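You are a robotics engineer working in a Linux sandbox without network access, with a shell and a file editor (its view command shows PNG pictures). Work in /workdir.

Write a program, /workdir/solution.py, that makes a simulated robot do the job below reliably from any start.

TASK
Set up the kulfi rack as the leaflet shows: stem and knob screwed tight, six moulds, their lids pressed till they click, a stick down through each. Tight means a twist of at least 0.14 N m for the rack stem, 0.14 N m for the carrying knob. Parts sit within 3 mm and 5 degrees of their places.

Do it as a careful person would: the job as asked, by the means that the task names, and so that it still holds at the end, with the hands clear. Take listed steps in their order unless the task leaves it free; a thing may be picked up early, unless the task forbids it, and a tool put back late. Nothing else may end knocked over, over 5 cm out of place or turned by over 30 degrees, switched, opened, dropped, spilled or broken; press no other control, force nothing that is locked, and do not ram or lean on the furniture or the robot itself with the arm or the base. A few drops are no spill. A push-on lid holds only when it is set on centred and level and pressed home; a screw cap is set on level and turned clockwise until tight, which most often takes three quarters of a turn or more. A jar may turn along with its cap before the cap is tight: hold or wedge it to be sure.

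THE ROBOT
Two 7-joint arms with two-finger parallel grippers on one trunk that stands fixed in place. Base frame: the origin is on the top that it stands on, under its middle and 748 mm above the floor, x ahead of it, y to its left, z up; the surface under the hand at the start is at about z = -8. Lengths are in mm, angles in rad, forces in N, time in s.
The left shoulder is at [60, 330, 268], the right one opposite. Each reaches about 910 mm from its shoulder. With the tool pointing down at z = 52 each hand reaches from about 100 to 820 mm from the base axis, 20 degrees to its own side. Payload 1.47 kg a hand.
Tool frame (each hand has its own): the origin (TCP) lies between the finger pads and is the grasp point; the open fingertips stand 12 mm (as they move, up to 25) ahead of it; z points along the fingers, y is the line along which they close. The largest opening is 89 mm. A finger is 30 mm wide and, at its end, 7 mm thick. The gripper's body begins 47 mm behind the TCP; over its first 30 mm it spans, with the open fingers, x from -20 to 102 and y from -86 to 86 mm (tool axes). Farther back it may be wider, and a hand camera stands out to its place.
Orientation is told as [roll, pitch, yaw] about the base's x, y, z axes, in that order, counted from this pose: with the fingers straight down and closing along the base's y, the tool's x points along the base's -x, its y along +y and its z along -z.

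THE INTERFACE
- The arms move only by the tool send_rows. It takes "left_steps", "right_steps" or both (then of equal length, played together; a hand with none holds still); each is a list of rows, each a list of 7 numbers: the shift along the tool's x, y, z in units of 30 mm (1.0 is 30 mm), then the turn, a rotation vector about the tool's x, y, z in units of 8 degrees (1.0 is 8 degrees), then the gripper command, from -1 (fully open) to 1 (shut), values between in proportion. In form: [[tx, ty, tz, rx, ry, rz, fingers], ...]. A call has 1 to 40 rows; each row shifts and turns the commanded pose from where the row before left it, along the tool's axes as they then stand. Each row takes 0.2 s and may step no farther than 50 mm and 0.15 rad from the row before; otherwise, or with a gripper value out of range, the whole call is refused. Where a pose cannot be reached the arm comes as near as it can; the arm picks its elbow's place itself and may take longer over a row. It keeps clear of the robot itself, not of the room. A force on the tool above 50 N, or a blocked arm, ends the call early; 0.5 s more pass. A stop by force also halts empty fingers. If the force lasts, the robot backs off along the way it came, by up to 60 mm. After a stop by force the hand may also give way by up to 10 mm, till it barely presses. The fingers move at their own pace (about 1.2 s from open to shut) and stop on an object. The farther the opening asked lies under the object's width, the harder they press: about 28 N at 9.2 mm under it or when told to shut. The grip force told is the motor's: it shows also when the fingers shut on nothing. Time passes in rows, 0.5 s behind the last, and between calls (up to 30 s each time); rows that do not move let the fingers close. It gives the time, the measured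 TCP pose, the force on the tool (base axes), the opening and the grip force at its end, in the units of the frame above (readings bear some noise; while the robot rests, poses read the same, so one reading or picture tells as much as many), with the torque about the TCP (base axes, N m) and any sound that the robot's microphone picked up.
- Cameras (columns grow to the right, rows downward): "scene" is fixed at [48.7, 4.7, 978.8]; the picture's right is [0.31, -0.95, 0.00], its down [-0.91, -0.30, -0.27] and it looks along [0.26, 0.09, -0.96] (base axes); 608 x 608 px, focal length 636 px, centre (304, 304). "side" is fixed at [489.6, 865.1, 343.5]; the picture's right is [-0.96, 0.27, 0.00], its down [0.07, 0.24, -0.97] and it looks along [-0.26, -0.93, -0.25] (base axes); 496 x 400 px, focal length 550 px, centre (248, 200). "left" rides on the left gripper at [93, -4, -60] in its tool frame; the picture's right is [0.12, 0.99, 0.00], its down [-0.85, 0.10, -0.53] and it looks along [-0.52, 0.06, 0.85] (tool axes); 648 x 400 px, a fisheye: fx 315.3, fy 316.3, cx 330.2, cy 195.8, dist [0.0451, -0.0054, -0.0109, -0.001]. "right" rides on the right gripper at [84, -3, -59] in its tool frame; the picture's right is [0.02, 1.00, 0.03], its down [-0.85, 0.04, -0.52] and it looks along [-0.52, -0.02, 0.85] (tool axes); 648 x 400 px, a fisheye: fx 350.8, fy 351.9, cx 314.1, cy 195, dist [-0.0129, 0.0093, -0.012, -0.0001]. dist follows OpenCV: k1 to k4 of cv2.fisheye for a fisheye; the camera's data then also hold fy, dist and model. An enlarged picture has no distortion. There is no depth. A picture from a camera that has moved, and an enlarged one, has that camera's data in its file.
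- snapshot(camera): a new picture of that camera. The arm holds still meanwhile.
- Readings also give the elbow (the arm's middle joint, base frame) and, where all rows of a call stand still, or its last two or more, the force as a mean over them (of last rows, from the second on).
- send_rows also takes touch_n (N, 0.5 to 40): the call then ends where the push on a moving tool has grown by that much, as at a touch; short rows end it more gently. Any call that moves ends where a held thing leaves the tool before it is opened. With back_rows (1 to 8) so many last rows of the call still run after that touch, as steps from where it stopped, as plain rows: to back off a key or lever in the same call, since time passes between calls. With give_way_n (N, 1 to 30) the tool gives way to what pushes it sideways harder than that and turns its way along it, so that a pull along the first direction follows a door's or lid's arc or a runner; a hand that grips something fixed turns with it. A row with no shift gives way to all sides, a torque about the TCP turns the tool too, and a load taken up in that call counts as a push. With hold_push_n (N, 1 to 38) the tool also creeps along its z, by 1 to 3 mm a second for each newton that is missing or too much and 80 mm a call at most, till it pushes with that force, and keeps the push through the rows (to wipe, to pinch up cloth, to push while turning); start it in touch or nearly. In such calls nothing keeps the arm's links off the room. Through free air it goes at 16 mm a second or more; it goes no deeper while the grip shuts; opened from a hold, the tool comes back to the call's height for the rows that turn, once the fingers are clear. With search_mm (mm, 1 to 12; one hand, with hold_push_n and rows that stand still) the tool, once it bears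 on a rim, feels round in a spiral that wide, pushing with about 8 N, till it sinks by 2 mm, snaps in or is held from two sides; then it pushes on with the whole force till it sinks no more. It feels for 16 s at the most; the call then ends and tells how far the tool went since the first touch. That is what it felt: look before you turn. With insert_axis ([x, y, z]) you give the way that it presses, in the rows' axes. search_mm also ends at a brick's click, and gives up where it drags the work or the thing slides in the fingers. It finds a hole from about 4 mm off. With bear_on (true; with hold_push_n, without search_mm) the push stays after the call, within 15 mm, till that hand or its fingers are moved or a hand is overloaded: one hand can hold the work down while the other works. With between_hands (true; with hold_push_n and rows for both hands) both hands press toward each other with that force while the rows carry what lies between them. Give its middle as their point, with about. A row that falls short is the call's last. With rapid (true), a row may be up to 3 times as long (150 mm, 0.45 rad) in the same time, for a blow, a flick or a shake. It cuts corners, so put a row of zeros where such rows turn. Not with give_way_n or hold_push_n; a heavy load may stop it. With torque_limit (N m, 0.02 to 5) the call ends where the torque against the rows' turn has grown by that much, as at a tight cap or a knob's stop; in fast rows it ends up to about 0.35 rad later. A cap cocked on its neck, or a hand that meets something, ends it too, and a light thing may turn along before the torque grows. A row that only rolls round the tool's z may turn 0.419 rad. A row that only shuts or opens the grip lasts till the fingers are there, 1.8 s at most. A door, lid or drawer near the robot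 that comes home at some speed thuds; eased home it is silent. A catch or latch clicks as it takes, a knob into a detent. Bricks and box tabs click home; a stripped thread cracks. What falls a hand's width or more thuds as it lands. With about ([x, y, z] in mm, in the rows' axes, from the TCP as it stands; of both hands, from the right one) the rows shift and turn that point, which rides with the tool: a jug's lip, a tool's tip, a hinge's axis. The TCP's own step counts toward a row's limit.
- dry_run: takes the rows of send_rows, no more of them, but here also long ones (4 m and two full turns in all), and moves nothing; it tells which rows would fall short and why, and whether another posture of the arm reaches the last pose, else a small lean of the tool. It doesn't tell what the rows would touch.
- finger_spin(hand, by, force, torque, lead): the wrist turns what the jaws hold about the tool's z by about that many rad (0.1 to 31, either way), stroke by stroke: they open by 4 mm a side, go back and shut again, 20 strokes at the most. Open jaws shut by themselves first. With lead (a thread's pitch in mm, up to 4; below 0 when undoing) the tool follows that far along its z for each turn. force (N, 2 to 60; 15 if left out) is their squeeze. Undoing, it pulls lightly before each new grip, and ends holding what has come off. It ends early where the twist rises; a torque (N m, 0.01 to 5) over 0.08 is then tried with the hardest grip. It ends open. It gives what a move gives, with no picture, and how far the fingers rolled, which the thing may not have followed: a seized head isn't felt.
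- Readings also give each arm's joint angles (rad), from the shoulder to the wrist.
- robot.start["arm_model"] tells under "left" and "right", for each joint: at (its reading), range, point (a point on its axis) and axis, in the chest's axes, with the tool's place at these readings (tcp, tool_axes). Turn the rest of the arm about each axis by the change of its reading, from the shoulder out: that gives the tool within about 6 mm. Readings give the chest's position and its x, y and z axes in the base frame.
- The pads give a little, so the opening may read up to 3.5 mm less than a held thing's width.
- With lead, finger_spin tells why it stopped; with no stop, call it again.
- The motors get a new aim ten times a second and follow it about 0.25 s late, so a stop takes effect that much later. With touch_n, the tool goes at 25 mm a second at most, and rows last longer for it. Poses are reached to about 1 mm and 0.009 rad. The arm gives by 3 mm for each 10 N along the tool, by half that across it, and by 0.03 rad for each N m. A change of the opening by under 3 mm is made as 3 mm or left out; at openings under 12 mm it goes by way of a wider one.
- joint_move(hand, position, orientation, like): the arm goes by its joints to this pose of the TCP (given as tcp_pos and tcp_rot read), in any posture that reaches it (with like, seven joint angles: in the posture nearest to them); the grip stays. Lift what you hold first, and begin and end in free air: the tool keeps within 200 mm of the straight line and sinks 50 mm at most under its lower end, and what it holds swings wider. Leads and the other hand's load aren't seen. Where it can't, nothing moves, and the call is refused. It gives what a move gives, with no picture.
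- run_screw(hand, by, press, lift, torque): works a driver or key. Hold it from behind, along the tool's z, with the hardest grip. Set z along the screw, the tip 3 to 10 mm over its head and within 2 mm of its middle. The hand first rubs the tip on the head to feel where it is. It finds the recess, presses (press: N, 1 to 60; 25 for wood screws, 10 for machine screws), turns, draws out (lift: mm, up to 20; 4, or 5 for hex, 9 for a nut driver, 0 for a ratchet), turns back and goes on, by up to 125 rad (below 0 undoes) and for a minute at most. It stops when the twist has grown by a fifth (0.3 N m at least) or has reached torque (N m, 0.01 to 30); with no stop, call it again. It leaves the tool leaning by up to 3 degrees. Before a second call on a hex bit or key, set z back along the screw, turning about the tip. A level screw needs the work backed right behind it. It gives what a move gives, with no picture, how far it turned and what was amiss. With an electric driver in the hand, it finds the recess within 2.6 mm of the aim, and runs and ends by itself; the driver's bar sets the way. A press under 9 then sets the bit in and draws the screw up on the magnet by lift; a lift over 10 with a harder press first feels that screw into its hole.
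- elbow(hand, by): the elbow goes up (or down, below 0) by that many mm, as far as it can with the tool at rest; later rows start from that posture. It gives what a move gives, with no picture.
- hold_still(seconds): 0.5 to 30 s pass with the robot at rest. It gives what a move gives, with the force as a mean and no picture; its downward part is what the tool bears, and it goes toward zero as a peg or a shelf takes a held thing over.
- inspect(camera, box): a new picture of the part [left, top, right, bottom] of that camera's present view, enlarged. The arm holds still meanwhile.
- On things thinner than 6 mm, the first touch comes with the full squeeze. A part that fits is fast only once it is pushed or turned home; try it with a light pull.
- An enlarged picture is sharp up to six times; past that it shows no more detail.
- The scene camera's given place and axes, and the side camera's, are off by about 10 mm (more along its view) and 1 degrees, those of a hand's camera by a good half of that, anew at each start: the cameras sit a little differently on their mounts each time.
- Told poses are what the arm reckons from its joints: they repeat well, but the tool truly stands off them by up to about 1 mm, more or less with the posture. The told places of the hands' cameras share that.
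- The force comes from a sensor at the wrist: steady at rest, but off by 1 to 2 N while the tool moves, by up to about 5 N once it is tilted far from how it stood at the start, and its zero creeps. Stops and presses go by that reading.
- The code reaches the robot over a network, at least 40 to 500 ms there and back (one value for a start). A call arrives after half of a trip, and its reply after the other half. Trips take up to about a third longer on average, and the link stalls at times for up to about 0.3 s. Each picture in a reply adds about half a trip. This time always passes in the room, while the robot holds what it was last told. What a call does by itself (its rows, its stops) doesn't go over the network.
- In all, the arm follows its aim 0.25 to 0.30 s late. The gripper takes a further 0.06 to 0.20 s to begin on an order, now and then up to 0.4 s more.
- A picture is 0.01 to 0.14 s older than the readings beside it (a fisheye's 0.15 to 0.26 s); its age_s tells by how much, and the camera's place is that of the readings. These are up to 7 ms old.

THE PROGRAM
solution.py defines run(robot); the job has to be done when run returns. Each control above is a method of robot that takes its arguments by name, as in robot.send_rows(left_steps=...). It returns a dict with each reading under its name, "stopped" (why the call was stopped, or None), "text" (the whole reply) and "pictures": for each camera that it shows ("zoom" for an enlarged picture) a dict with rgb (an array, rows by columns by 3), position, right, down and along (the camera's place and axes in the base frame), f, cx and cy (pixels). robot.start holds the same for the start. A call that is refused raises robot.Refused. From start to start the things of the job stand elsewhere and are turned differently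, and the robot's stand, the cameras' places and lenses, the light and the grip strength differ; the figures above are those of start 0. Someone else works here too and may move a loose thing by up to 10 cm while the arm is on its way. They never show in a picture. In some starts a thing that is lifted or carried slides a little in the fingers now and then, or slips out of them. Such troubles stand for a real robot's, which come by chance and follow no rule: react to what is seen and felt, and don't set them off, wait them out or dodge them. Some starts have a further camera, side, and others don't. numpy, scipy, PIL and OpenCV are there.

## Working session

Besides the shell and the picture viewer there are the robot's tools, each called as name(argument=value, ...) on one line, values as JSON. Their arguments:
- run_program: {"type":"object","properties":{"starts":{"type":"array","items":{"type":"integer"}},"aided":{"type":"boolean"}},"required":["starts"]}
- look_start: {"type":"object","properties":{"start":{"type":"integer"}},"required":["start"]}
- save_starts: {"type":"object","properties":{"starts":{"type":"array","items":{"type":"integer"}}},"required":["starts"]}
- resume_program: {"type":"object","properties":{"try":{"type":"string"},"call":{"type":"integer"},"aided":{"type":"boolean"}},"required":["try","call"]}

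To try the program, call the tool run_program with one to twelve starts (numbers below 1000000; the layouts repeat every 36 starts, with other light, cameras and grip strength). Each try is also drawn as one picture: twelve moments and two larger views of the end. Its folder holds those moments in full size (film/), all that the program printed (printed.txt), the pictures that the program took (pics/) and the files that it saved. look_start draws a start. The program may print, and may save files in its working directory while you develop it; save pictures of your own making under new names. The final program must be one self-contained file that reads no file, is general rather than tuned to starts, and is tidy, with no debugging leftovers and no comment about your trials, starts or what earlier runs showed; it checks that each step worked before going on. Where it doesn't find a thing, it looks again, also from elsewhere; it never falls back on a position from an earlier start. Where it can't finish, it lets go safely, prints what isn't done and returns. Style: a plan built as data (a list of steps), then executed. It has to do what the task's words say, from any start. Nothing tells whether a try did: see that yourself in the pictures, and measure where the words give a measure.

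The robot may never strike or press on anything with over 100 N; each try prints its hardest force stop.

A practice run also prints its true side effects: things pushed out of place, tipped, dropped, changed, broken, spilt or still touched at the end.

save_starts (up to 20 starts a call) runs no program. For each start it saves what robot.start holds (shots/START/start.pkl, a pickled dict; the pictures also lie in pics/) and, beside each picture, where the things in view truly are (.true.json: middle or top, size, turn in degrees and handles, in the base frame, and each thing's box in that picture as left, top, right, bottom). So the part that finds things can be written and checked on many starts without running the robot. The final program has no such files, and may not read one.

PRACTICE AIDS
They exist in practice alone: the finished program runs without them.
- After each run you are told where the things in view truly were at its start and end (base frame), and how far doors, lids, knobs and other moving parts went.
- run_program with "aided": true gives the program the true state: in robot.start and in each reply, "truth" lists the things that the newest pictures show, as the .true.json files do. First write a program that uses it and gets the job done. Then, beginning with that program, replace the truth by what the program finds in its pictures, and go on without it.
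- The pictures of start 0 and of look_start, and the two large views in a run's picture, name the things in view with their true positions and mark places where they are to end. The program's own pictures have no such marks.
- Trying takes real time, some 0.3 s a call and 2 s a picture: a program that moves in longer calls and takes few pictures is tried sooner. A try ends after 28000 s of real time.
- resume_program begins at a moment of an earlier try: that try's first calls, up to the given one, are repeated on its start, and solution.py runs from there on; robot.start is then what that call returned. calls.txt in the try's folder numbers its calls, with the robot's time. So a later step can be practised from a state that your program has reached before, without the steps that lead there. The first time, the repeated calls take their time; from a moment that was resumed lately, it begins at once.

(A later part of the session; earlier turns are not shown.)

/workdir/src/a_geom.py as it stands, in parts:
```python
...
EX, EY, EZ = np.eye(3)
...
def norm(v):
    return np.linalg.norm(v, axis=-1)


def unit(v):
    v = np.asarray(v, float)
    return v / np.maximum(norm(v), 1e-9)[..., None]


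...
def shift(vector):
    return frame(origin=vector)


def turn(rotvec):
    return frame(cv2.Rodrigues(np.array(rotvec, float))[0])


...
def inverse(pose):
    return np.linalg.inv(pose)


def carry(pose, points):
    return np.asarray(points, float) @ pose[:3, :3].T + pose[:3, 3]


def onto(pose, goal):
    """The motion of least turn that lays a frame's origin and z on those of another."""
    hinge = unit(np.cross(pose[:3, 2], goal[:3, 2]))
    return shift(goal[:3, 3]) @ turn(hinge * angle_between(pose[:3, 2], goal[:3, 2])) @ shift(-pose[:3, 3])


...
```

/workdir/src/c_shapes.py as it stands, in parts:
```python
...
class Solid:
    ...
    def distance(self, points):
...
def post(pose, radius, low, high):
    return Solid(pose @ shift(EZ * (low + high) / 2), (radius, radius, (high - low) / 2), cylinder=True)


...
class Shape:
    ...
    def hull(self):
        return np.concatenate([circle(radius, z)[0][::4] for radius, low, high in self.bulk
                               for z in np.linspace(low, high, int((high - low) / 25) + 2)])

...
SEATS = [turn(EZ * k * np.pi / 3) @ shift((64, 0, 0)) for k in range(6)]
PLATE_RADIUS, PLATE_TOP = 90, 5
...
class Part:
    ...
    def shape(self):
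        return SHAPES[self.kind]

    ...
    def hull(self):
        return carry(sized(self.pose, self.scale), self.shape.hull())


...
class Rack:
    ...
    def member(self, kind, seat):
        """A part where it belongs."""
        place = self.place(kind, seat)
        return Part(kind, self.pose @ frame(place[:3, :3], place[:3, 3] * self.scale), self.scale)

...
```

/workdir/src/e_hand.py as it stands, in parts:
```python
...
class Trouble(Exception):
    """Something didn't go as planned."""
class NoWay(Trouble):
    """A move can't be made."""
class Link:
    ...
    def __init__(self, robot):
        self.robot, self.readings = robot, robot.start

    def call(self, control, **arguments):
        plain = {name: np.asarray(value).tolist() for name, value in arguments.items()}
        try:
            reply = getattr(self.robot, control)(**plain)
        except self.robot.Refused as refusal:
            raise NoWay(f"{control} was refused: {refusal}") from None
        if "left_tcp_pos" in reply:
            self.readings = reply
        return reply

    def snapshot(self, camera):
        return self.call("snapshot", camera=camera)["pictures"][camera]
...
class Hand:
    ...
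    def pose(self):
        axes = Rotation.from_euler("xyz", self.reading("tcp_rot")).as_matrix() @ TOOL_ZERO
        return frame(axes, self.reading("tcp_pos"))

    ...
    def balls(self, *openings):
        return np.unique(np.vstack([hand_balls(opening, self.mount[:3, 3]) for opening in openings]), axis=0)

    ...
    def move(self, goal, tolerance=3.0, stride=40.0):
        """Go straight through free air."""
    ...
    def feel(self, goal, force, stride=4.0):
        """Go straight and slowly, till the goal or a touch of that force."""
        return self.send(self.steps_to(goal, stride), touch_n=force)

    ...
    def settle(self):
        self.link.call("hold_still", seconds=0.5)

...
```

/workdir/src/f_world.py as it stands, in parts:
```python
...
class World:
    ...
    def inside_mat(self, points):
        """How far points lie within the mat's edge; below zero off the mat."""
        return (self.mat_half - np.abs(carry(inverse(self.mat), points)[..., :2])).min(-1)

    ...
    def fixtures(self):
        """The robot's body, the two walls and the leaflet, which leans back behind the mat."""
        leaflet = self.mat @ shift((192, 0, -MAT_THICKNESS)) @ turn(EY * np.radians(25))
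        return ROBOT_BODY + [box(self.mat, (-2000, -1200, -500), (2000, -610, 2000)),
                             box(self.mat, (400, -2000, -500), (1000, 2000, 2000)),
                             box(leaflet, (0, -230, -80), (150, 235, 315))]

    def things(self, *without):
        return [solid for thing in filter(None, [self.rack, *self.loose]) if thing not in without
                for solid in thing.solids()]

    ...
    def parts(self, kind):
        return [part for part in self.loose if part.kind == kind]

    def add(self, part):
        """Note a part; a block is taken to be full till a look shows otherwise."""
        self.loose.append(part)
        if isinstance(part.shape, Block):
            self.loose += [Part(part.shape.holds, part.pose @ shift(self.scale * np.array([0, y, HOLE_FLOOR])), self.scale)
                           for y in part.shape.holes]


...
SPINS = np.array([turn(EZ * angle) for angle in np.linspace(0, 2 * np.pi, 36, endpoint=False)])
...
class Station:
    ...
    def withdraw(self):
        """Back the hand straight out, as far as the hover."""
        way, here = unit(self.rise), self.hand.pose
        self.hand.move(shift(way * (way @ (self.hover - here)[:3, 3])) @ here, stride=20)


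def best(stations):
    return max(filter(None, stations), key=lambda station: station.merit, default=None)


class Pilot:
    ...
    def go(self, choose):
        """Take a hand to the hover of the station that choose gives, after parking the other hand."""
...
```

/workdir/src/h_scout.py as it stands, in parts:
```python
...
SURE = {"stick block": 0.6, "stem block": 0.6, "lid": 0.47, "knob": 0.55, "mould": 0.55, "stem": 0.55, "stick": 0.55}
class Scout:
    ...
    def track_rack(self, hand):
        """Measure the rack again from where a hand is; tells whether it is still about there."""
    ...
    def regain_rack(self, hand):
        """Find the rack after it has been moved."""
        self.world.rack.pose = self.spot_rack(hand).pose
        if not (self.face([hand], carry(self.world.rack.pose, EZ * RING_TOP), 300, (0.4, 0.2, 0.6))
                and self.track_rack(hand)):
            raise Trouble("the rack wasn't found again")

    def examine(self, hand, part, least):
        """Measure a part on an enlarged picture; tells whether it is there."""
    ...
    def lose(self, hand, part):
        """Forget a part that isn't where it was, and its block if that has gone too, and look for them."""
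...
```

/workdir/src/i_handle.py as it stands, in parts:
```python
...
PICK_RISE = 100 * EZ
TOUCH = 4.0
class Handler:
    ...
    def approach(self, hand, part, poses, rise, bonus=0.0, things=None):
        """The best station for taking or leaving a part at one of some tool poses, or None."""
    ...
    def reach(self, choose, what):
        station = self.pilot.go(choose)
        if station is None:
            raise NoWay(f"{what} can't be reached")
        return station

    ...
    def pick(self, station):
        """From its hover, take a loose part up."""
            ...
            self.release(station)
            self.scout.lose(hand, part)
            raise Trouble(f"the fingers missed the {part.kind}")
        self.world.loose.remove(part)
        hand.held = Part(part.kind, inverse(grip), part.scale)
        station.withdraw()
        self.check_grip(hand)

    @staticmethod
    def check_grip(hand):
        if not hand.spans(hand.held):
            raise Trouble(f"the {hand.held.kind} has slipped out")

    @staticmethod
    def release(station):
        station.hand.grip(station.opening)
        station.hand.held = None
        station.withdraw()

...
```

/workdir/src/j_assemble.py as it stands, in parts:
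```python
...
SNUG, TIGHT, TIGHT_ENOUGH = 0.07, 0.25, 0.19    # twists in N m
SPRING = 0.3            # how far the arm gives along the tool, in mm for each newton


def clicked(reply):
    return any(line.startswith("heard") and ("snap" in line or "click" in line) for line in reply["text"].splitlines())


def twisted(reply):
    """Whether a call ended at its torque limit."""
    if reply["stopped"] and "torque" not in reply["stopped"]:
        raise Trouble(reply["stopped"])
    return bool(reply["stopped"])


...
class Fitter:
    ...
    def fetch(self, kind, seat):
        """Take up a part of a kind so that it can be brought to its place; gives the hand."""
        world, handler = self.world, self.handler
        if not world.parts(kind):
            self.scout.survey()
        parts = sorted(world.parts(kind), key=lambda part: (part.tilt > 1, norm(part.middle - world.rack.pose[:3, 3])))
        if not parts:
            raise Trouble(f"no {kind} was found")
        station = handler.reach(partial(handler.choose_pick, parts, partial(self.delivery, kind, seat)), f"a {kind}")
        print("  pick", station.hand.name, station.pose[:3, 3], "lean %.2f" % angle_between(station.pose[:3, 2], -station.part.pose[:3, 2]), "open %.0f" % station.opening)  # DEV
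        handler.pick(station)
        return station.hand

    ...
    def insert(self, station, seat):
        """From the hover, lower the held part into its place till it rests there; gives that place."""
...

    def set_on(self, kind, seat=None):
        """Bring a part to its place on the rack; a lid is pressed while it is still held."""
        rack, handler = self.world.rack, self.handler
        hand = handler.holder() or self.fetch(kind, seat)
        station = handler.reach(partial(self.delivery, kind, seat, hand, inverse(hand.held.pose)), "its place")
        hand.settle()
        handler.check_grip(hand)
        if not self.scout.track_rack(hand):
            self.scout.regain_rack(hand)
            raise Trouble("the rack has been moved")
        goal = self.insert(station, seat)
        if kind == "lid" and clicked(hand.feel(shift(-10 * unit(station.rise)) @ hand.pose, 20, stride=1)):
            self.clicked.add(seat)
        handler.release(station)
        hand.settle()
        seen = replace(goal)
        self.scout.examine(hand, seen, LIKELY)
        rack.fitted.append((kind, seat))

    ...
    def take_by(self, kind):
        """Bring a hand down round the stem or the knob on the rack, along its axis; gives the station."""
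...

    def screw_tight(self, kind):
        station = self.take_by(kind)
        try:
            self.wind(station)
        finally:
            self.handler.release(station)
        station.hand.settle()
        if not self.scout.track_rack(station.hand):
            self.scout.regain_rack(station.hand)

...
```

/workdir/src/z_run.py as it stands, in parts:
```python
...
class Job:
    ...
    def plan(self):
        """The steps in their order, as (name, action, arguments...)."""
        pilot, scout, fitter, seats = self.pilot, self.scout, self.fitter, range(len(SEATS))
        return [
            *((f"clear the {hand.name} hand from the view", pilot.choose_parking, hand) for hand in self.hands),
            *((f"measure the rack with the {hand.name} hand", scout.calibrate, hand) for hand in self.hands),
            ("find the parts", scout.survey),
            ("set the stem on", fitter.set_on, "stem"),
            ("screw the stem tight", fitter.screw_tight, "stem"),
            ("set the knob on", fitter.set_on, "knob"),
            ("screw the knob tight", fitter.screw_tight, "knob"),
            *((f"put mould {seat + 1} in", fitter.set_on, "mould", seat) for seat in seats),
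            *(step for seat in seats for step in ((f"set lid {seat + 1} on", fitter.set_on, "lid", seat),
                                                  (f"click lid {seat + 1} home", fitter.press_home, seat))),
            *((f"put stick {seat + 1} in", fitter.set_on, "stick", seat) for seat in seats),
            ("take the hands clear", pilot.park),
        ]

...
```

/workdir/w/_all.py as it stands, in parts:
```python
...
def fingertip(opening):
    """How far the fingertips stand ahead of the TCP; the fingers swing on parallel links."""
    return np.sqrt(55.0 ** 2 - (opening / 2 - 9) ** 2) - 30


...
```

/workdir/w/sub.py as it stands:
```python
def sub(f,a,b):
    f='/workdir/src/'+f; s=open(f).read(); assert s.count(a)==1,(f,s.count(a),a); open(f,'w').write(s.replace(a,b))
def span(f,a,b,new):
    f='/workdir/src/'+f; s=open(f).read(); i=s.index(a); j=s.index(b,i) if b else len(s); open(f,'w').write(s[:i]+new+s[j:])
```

```bash
cd /workdir/w && python - <<'E'
from sub import *
sub('f_world.py','''    def add(self, part):''','''    def free_spots(self, part, reserved=()):
        """A few roomy places on the mat for a part, the near ones first."""
        grid = carry(self.mat, [(x, y, 0) for x in range(-200, 201, 20) for y in range(-400, 401, 20)])
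        grid = grid[self.inside_mat(grid) > 45]
        room = np.min([solid.distance(grid + 12 * EZ) for solid in (*self.fixtures(), *self.things(part), *reserved)], 0)
        spots = []
        for spot in grid[np.argsort(0.05 * norm(grid - part.middle) - np.minimum(room, 110))]:
            if len(spots) < 3 and all(norm(spot - other) > 90 for other in spots):
                spots.append(spot)
        return spots

    def footing(self, offsets=np.zeros(3)):
        """How far all of the rack's seats stand within the mat's edge, if it is shifted by some offsets."""
        seats = np.array([self.rack.member("mould", seat).pose[:3, 3] for seat in range(len(SEATS))])
        return self.inside_mat(offsets[..., None, :] + seats).min(-1)

    def room_for_rack(self):
        """A near place where the rack stands firmly on the mat, and the loose parts that are in its way."""
        centre, radius = self.rack.pose[:3, 3], PLATE_RADIUS * self.scale
        offsets = np.array([(x, y, 0) for x in range(-201, 202, 6) for y in range(-201, 202, 6)], float)
        movable = [part for part in self.loose if part.kind in ("mould", "lid")]
        fixed = self.fixtures() + self.things(self.rack, *movable)
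        room = np.min([solid.distance(centre + offsets + 20 * EZ) for solid in fixed], 0)
        met = np.zeros((len(movable), len(offsets)), bool)
        for row, part in zip(met, movable):
            points = (part.hull() - centre) * (1, 1, 0)
            nearest = np.clip(points @ offsets.T / norm(offsets) ** 2, 0, 1)[..., None] * offsets
            row[:] = norm(points[:, None] - nearest).min(0) < min(radius + 8, norm(points).min() - 0.5)
        k = np.argmin(norm(offsets) + 70 * met.sum(0) + 3 * np.maximum(radius + 60 - room, 0)
                      + 1e4 * (self.footing(offsets) < 3))
        return np.append((centre + offsets[k])[:2], self.mat[2, 3]), list(itertools.compress(movable, met[:, k]))

    def add(self, part):''')
sub('e_hand.py','''        self.robot, self.readings = robot, robot.start
''','''        self.robot, self.readings = robot, robot.start
        self.clicks = 0     # how many have been heard so far
''')
sub('e_hand.py','''            self.readings = reply
''','''            self.readings = reply
        self.clicks += any(text.startswith("heard") and ("snap" in text or "click" in text)
                           for text in reply["text"].splitlines())
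''')
sub('i_handle.py','''    @staticmethod
    def check_grip(hand):''','''    def landing(self, part, spots, tilt, hand, grip):
        """A station at which a hand with some grip sets a part down, at that tilt and on one of the spots."""
        rest = part.shape.rest(0, tilt)
        rest[:3, 3] *= part.scale
        stations = (self.approach(hand, part, shift(spot) @ SPINS @ rest @ grip, PICK_RISE) for spot in spots)
        return next(filter(None, stations), None)

    def put_down(self, hand, landing):
        """Set the held part down where landing leads, and see how it comes to rest."""
        station = self.reach(partial(landing, hand, inverse(hand.held.pose)), "a free place")
        hand.move(shift(20 * EZ) @ station.pose)
        hand.feel(shift(-8 * EZ) @ station.pose, TOUCH)
        self.check_grip(hand)
        part = hand.load
        self.release(station)
        self.world.add(part)
        hand.settle()
        if not self.scout.examine(hand, part, SURE[part.kind]):
            self.scout.lose(hand, part)

    def set_aside(self, part, reserved=()):
        """Move a part to a roomy place and leave it there, upright if one grip can turn it so far."""
        spots = self.world.free_spots(part, reserved)
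        for tilt in (0,):
            landing = partial(self.landing, part, spots, tilt)
            station = self.pilot.go(partial(self.choose_pick, [part], landing))
            if station:
                self.pick(station)
                return self.put_down(station.hand, landing)
        raise NoWay(f"a {part.kind} can't be reached")

    @staticmethod
    def check_grip(hand):''')
span('j_assemble.py','def clicked(','def twisted(','')
sub('j_assemble.py','''        station = handler.reach(partial(handler.choose_pick, parts, partial(self.delivery, kind, seat)), f"a {kind}")
''','''        station = self.pilot.go(partial(handler.choose_pick, parts, partial(self.delivery, kind, seat)))
        if station is None:
            handler.set_aside(parts[0])
            raise Trouble(f"a {kind} had to be set aside for another grip")
''')
sub('j_assemble.py','''        goal = self.insert(station, seat)
        if kind == "lid" and clicked(hand.feel(shift(-10 * unit(station.rise)) @ hand.pose, 20, stride=1)):
            self.clicked.add(seat)
''','''        clicks = hand.link.clicks
        goal = self.insert(station, seat)
        if kind == "lid":
            self.press(station, seat, HELD_PRESS, clicks)
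''')
sub('j_assemble.py','''    def set_on(self''','''    def press(self, station, seat, force, clicks):
        """Push a lid down with up to a force, and note it if more clicks have been heard than before."""
        hand = station.hand
        hand.feel(shift(-(SPRING * force + 5) * unit(station.rise)) @ hand.pose, force, stride=1)
        if hand.link.clicks > clicks:
            self.clicked.add(seat)

    def set_on(self''')
sub('j_assemble.py','''SPRING = 0.3 ''','''HELD_PRESS, FINGERTIP_PRESS = 20, 38            # forces on a lid
SPRING = 0.3 ''')
span('j_assemble.py','''    def screw_tight(''',None,'''    def work_on(self, kind, action):
        """Do something with a hand round the stem or the knob, let go, and see where the rack stands then."""
        station = self.take_by(kind)
        try:
            action(station)
        finally:
            self.handler.release(station)
            station.hand.settle()
            if not self.scout.track_rack(station.hand):
                self.scout.regain_rack(station.hand)

    def screw_tight(self, kind):
        self.work_on(kind, self.wind)

    def carry_rack(self, place, station):
        hand, rack = station.hand, self.world.rack
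        hand.grip(0)
        grip = inverse(rack.pose) @ hand.pose
        above, there = (onto(rack.pose, shift((*spot[:2], place[2]))) @ hand.pose for spot in (rack.pose[:3, 3], place))
        try:
            hand.move(shift(10 * EZ) @ above, stride=4)
            hand.move(shift(10 * EZ) @ there, stride=12)
            hand.feel(shift(-4 * EZ) @ there, TOUCH + 3, stride=2)
        finally:
            rack.pose = hand.pose @ inverse(grip)

    def steady(self):
        """Carry the rack by its knob farther onto the mat, if it would tip over the mat's edge under a push."""
        world = self.world
        for _ in range(3):
            if world.footing() > -6:
                return
            place, in_way = world.room_for_rack()
            print("  steady", world.footing(), place - world.rack.pose[:3, 3], [part.kind for part in in_way])  # DEV
            for part in in_way:
                self.handler.set_aside(part, [post(shift(place), PLATE_RADIUS * world.scale, 0, 50)])
            self.work_on("knob", partial(self.carry_rack, place))
        raise Trouble("the rack still overhangs the mat's edge")

    def press_home(self, seat):
        """Press a lid with the fingertips if it hasn't clicked yet."""
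        if seat in self.clicked:
            return
        lid, opening = self.world.rack.member("lid", seat), 14
        poses = lid.pose @ SPINS @ shift(EZ * (lid.shape.height * lid.scale + fingertip(opening) + 8)) @ turn(EX * np.pi)
        station = self.handler.reach(lambda: best(
            self.pilot.station(hand, poses, 60 * lid.pose[:3, 2], hand.balls(opening), self.world.things())
            for hand in self.handler.hands), "the lid")
        hand, clicks = station.hand, station.hand.link.clicks
        hand.grip(opening)
        try:
            hand.move(station.pose)
            hand.feel(shift(-12 * lid.pose[:3, 2]) @ station.pose, TOUCH)
            self.press(station, seat, FINGERTIP_PRESS, clicks)
        finally:
            station.withdraw()
        if seat not in self.clicked:
            raise Trouble("the lid didn't click")
''')
sub('z_run.py','''            *((f"put mould''','''            ("stand the rack firmly on the mat", fitter.steady),
            *((f"put mould''')
E
./build.sh dev
```

```text
1972 solution.py
```

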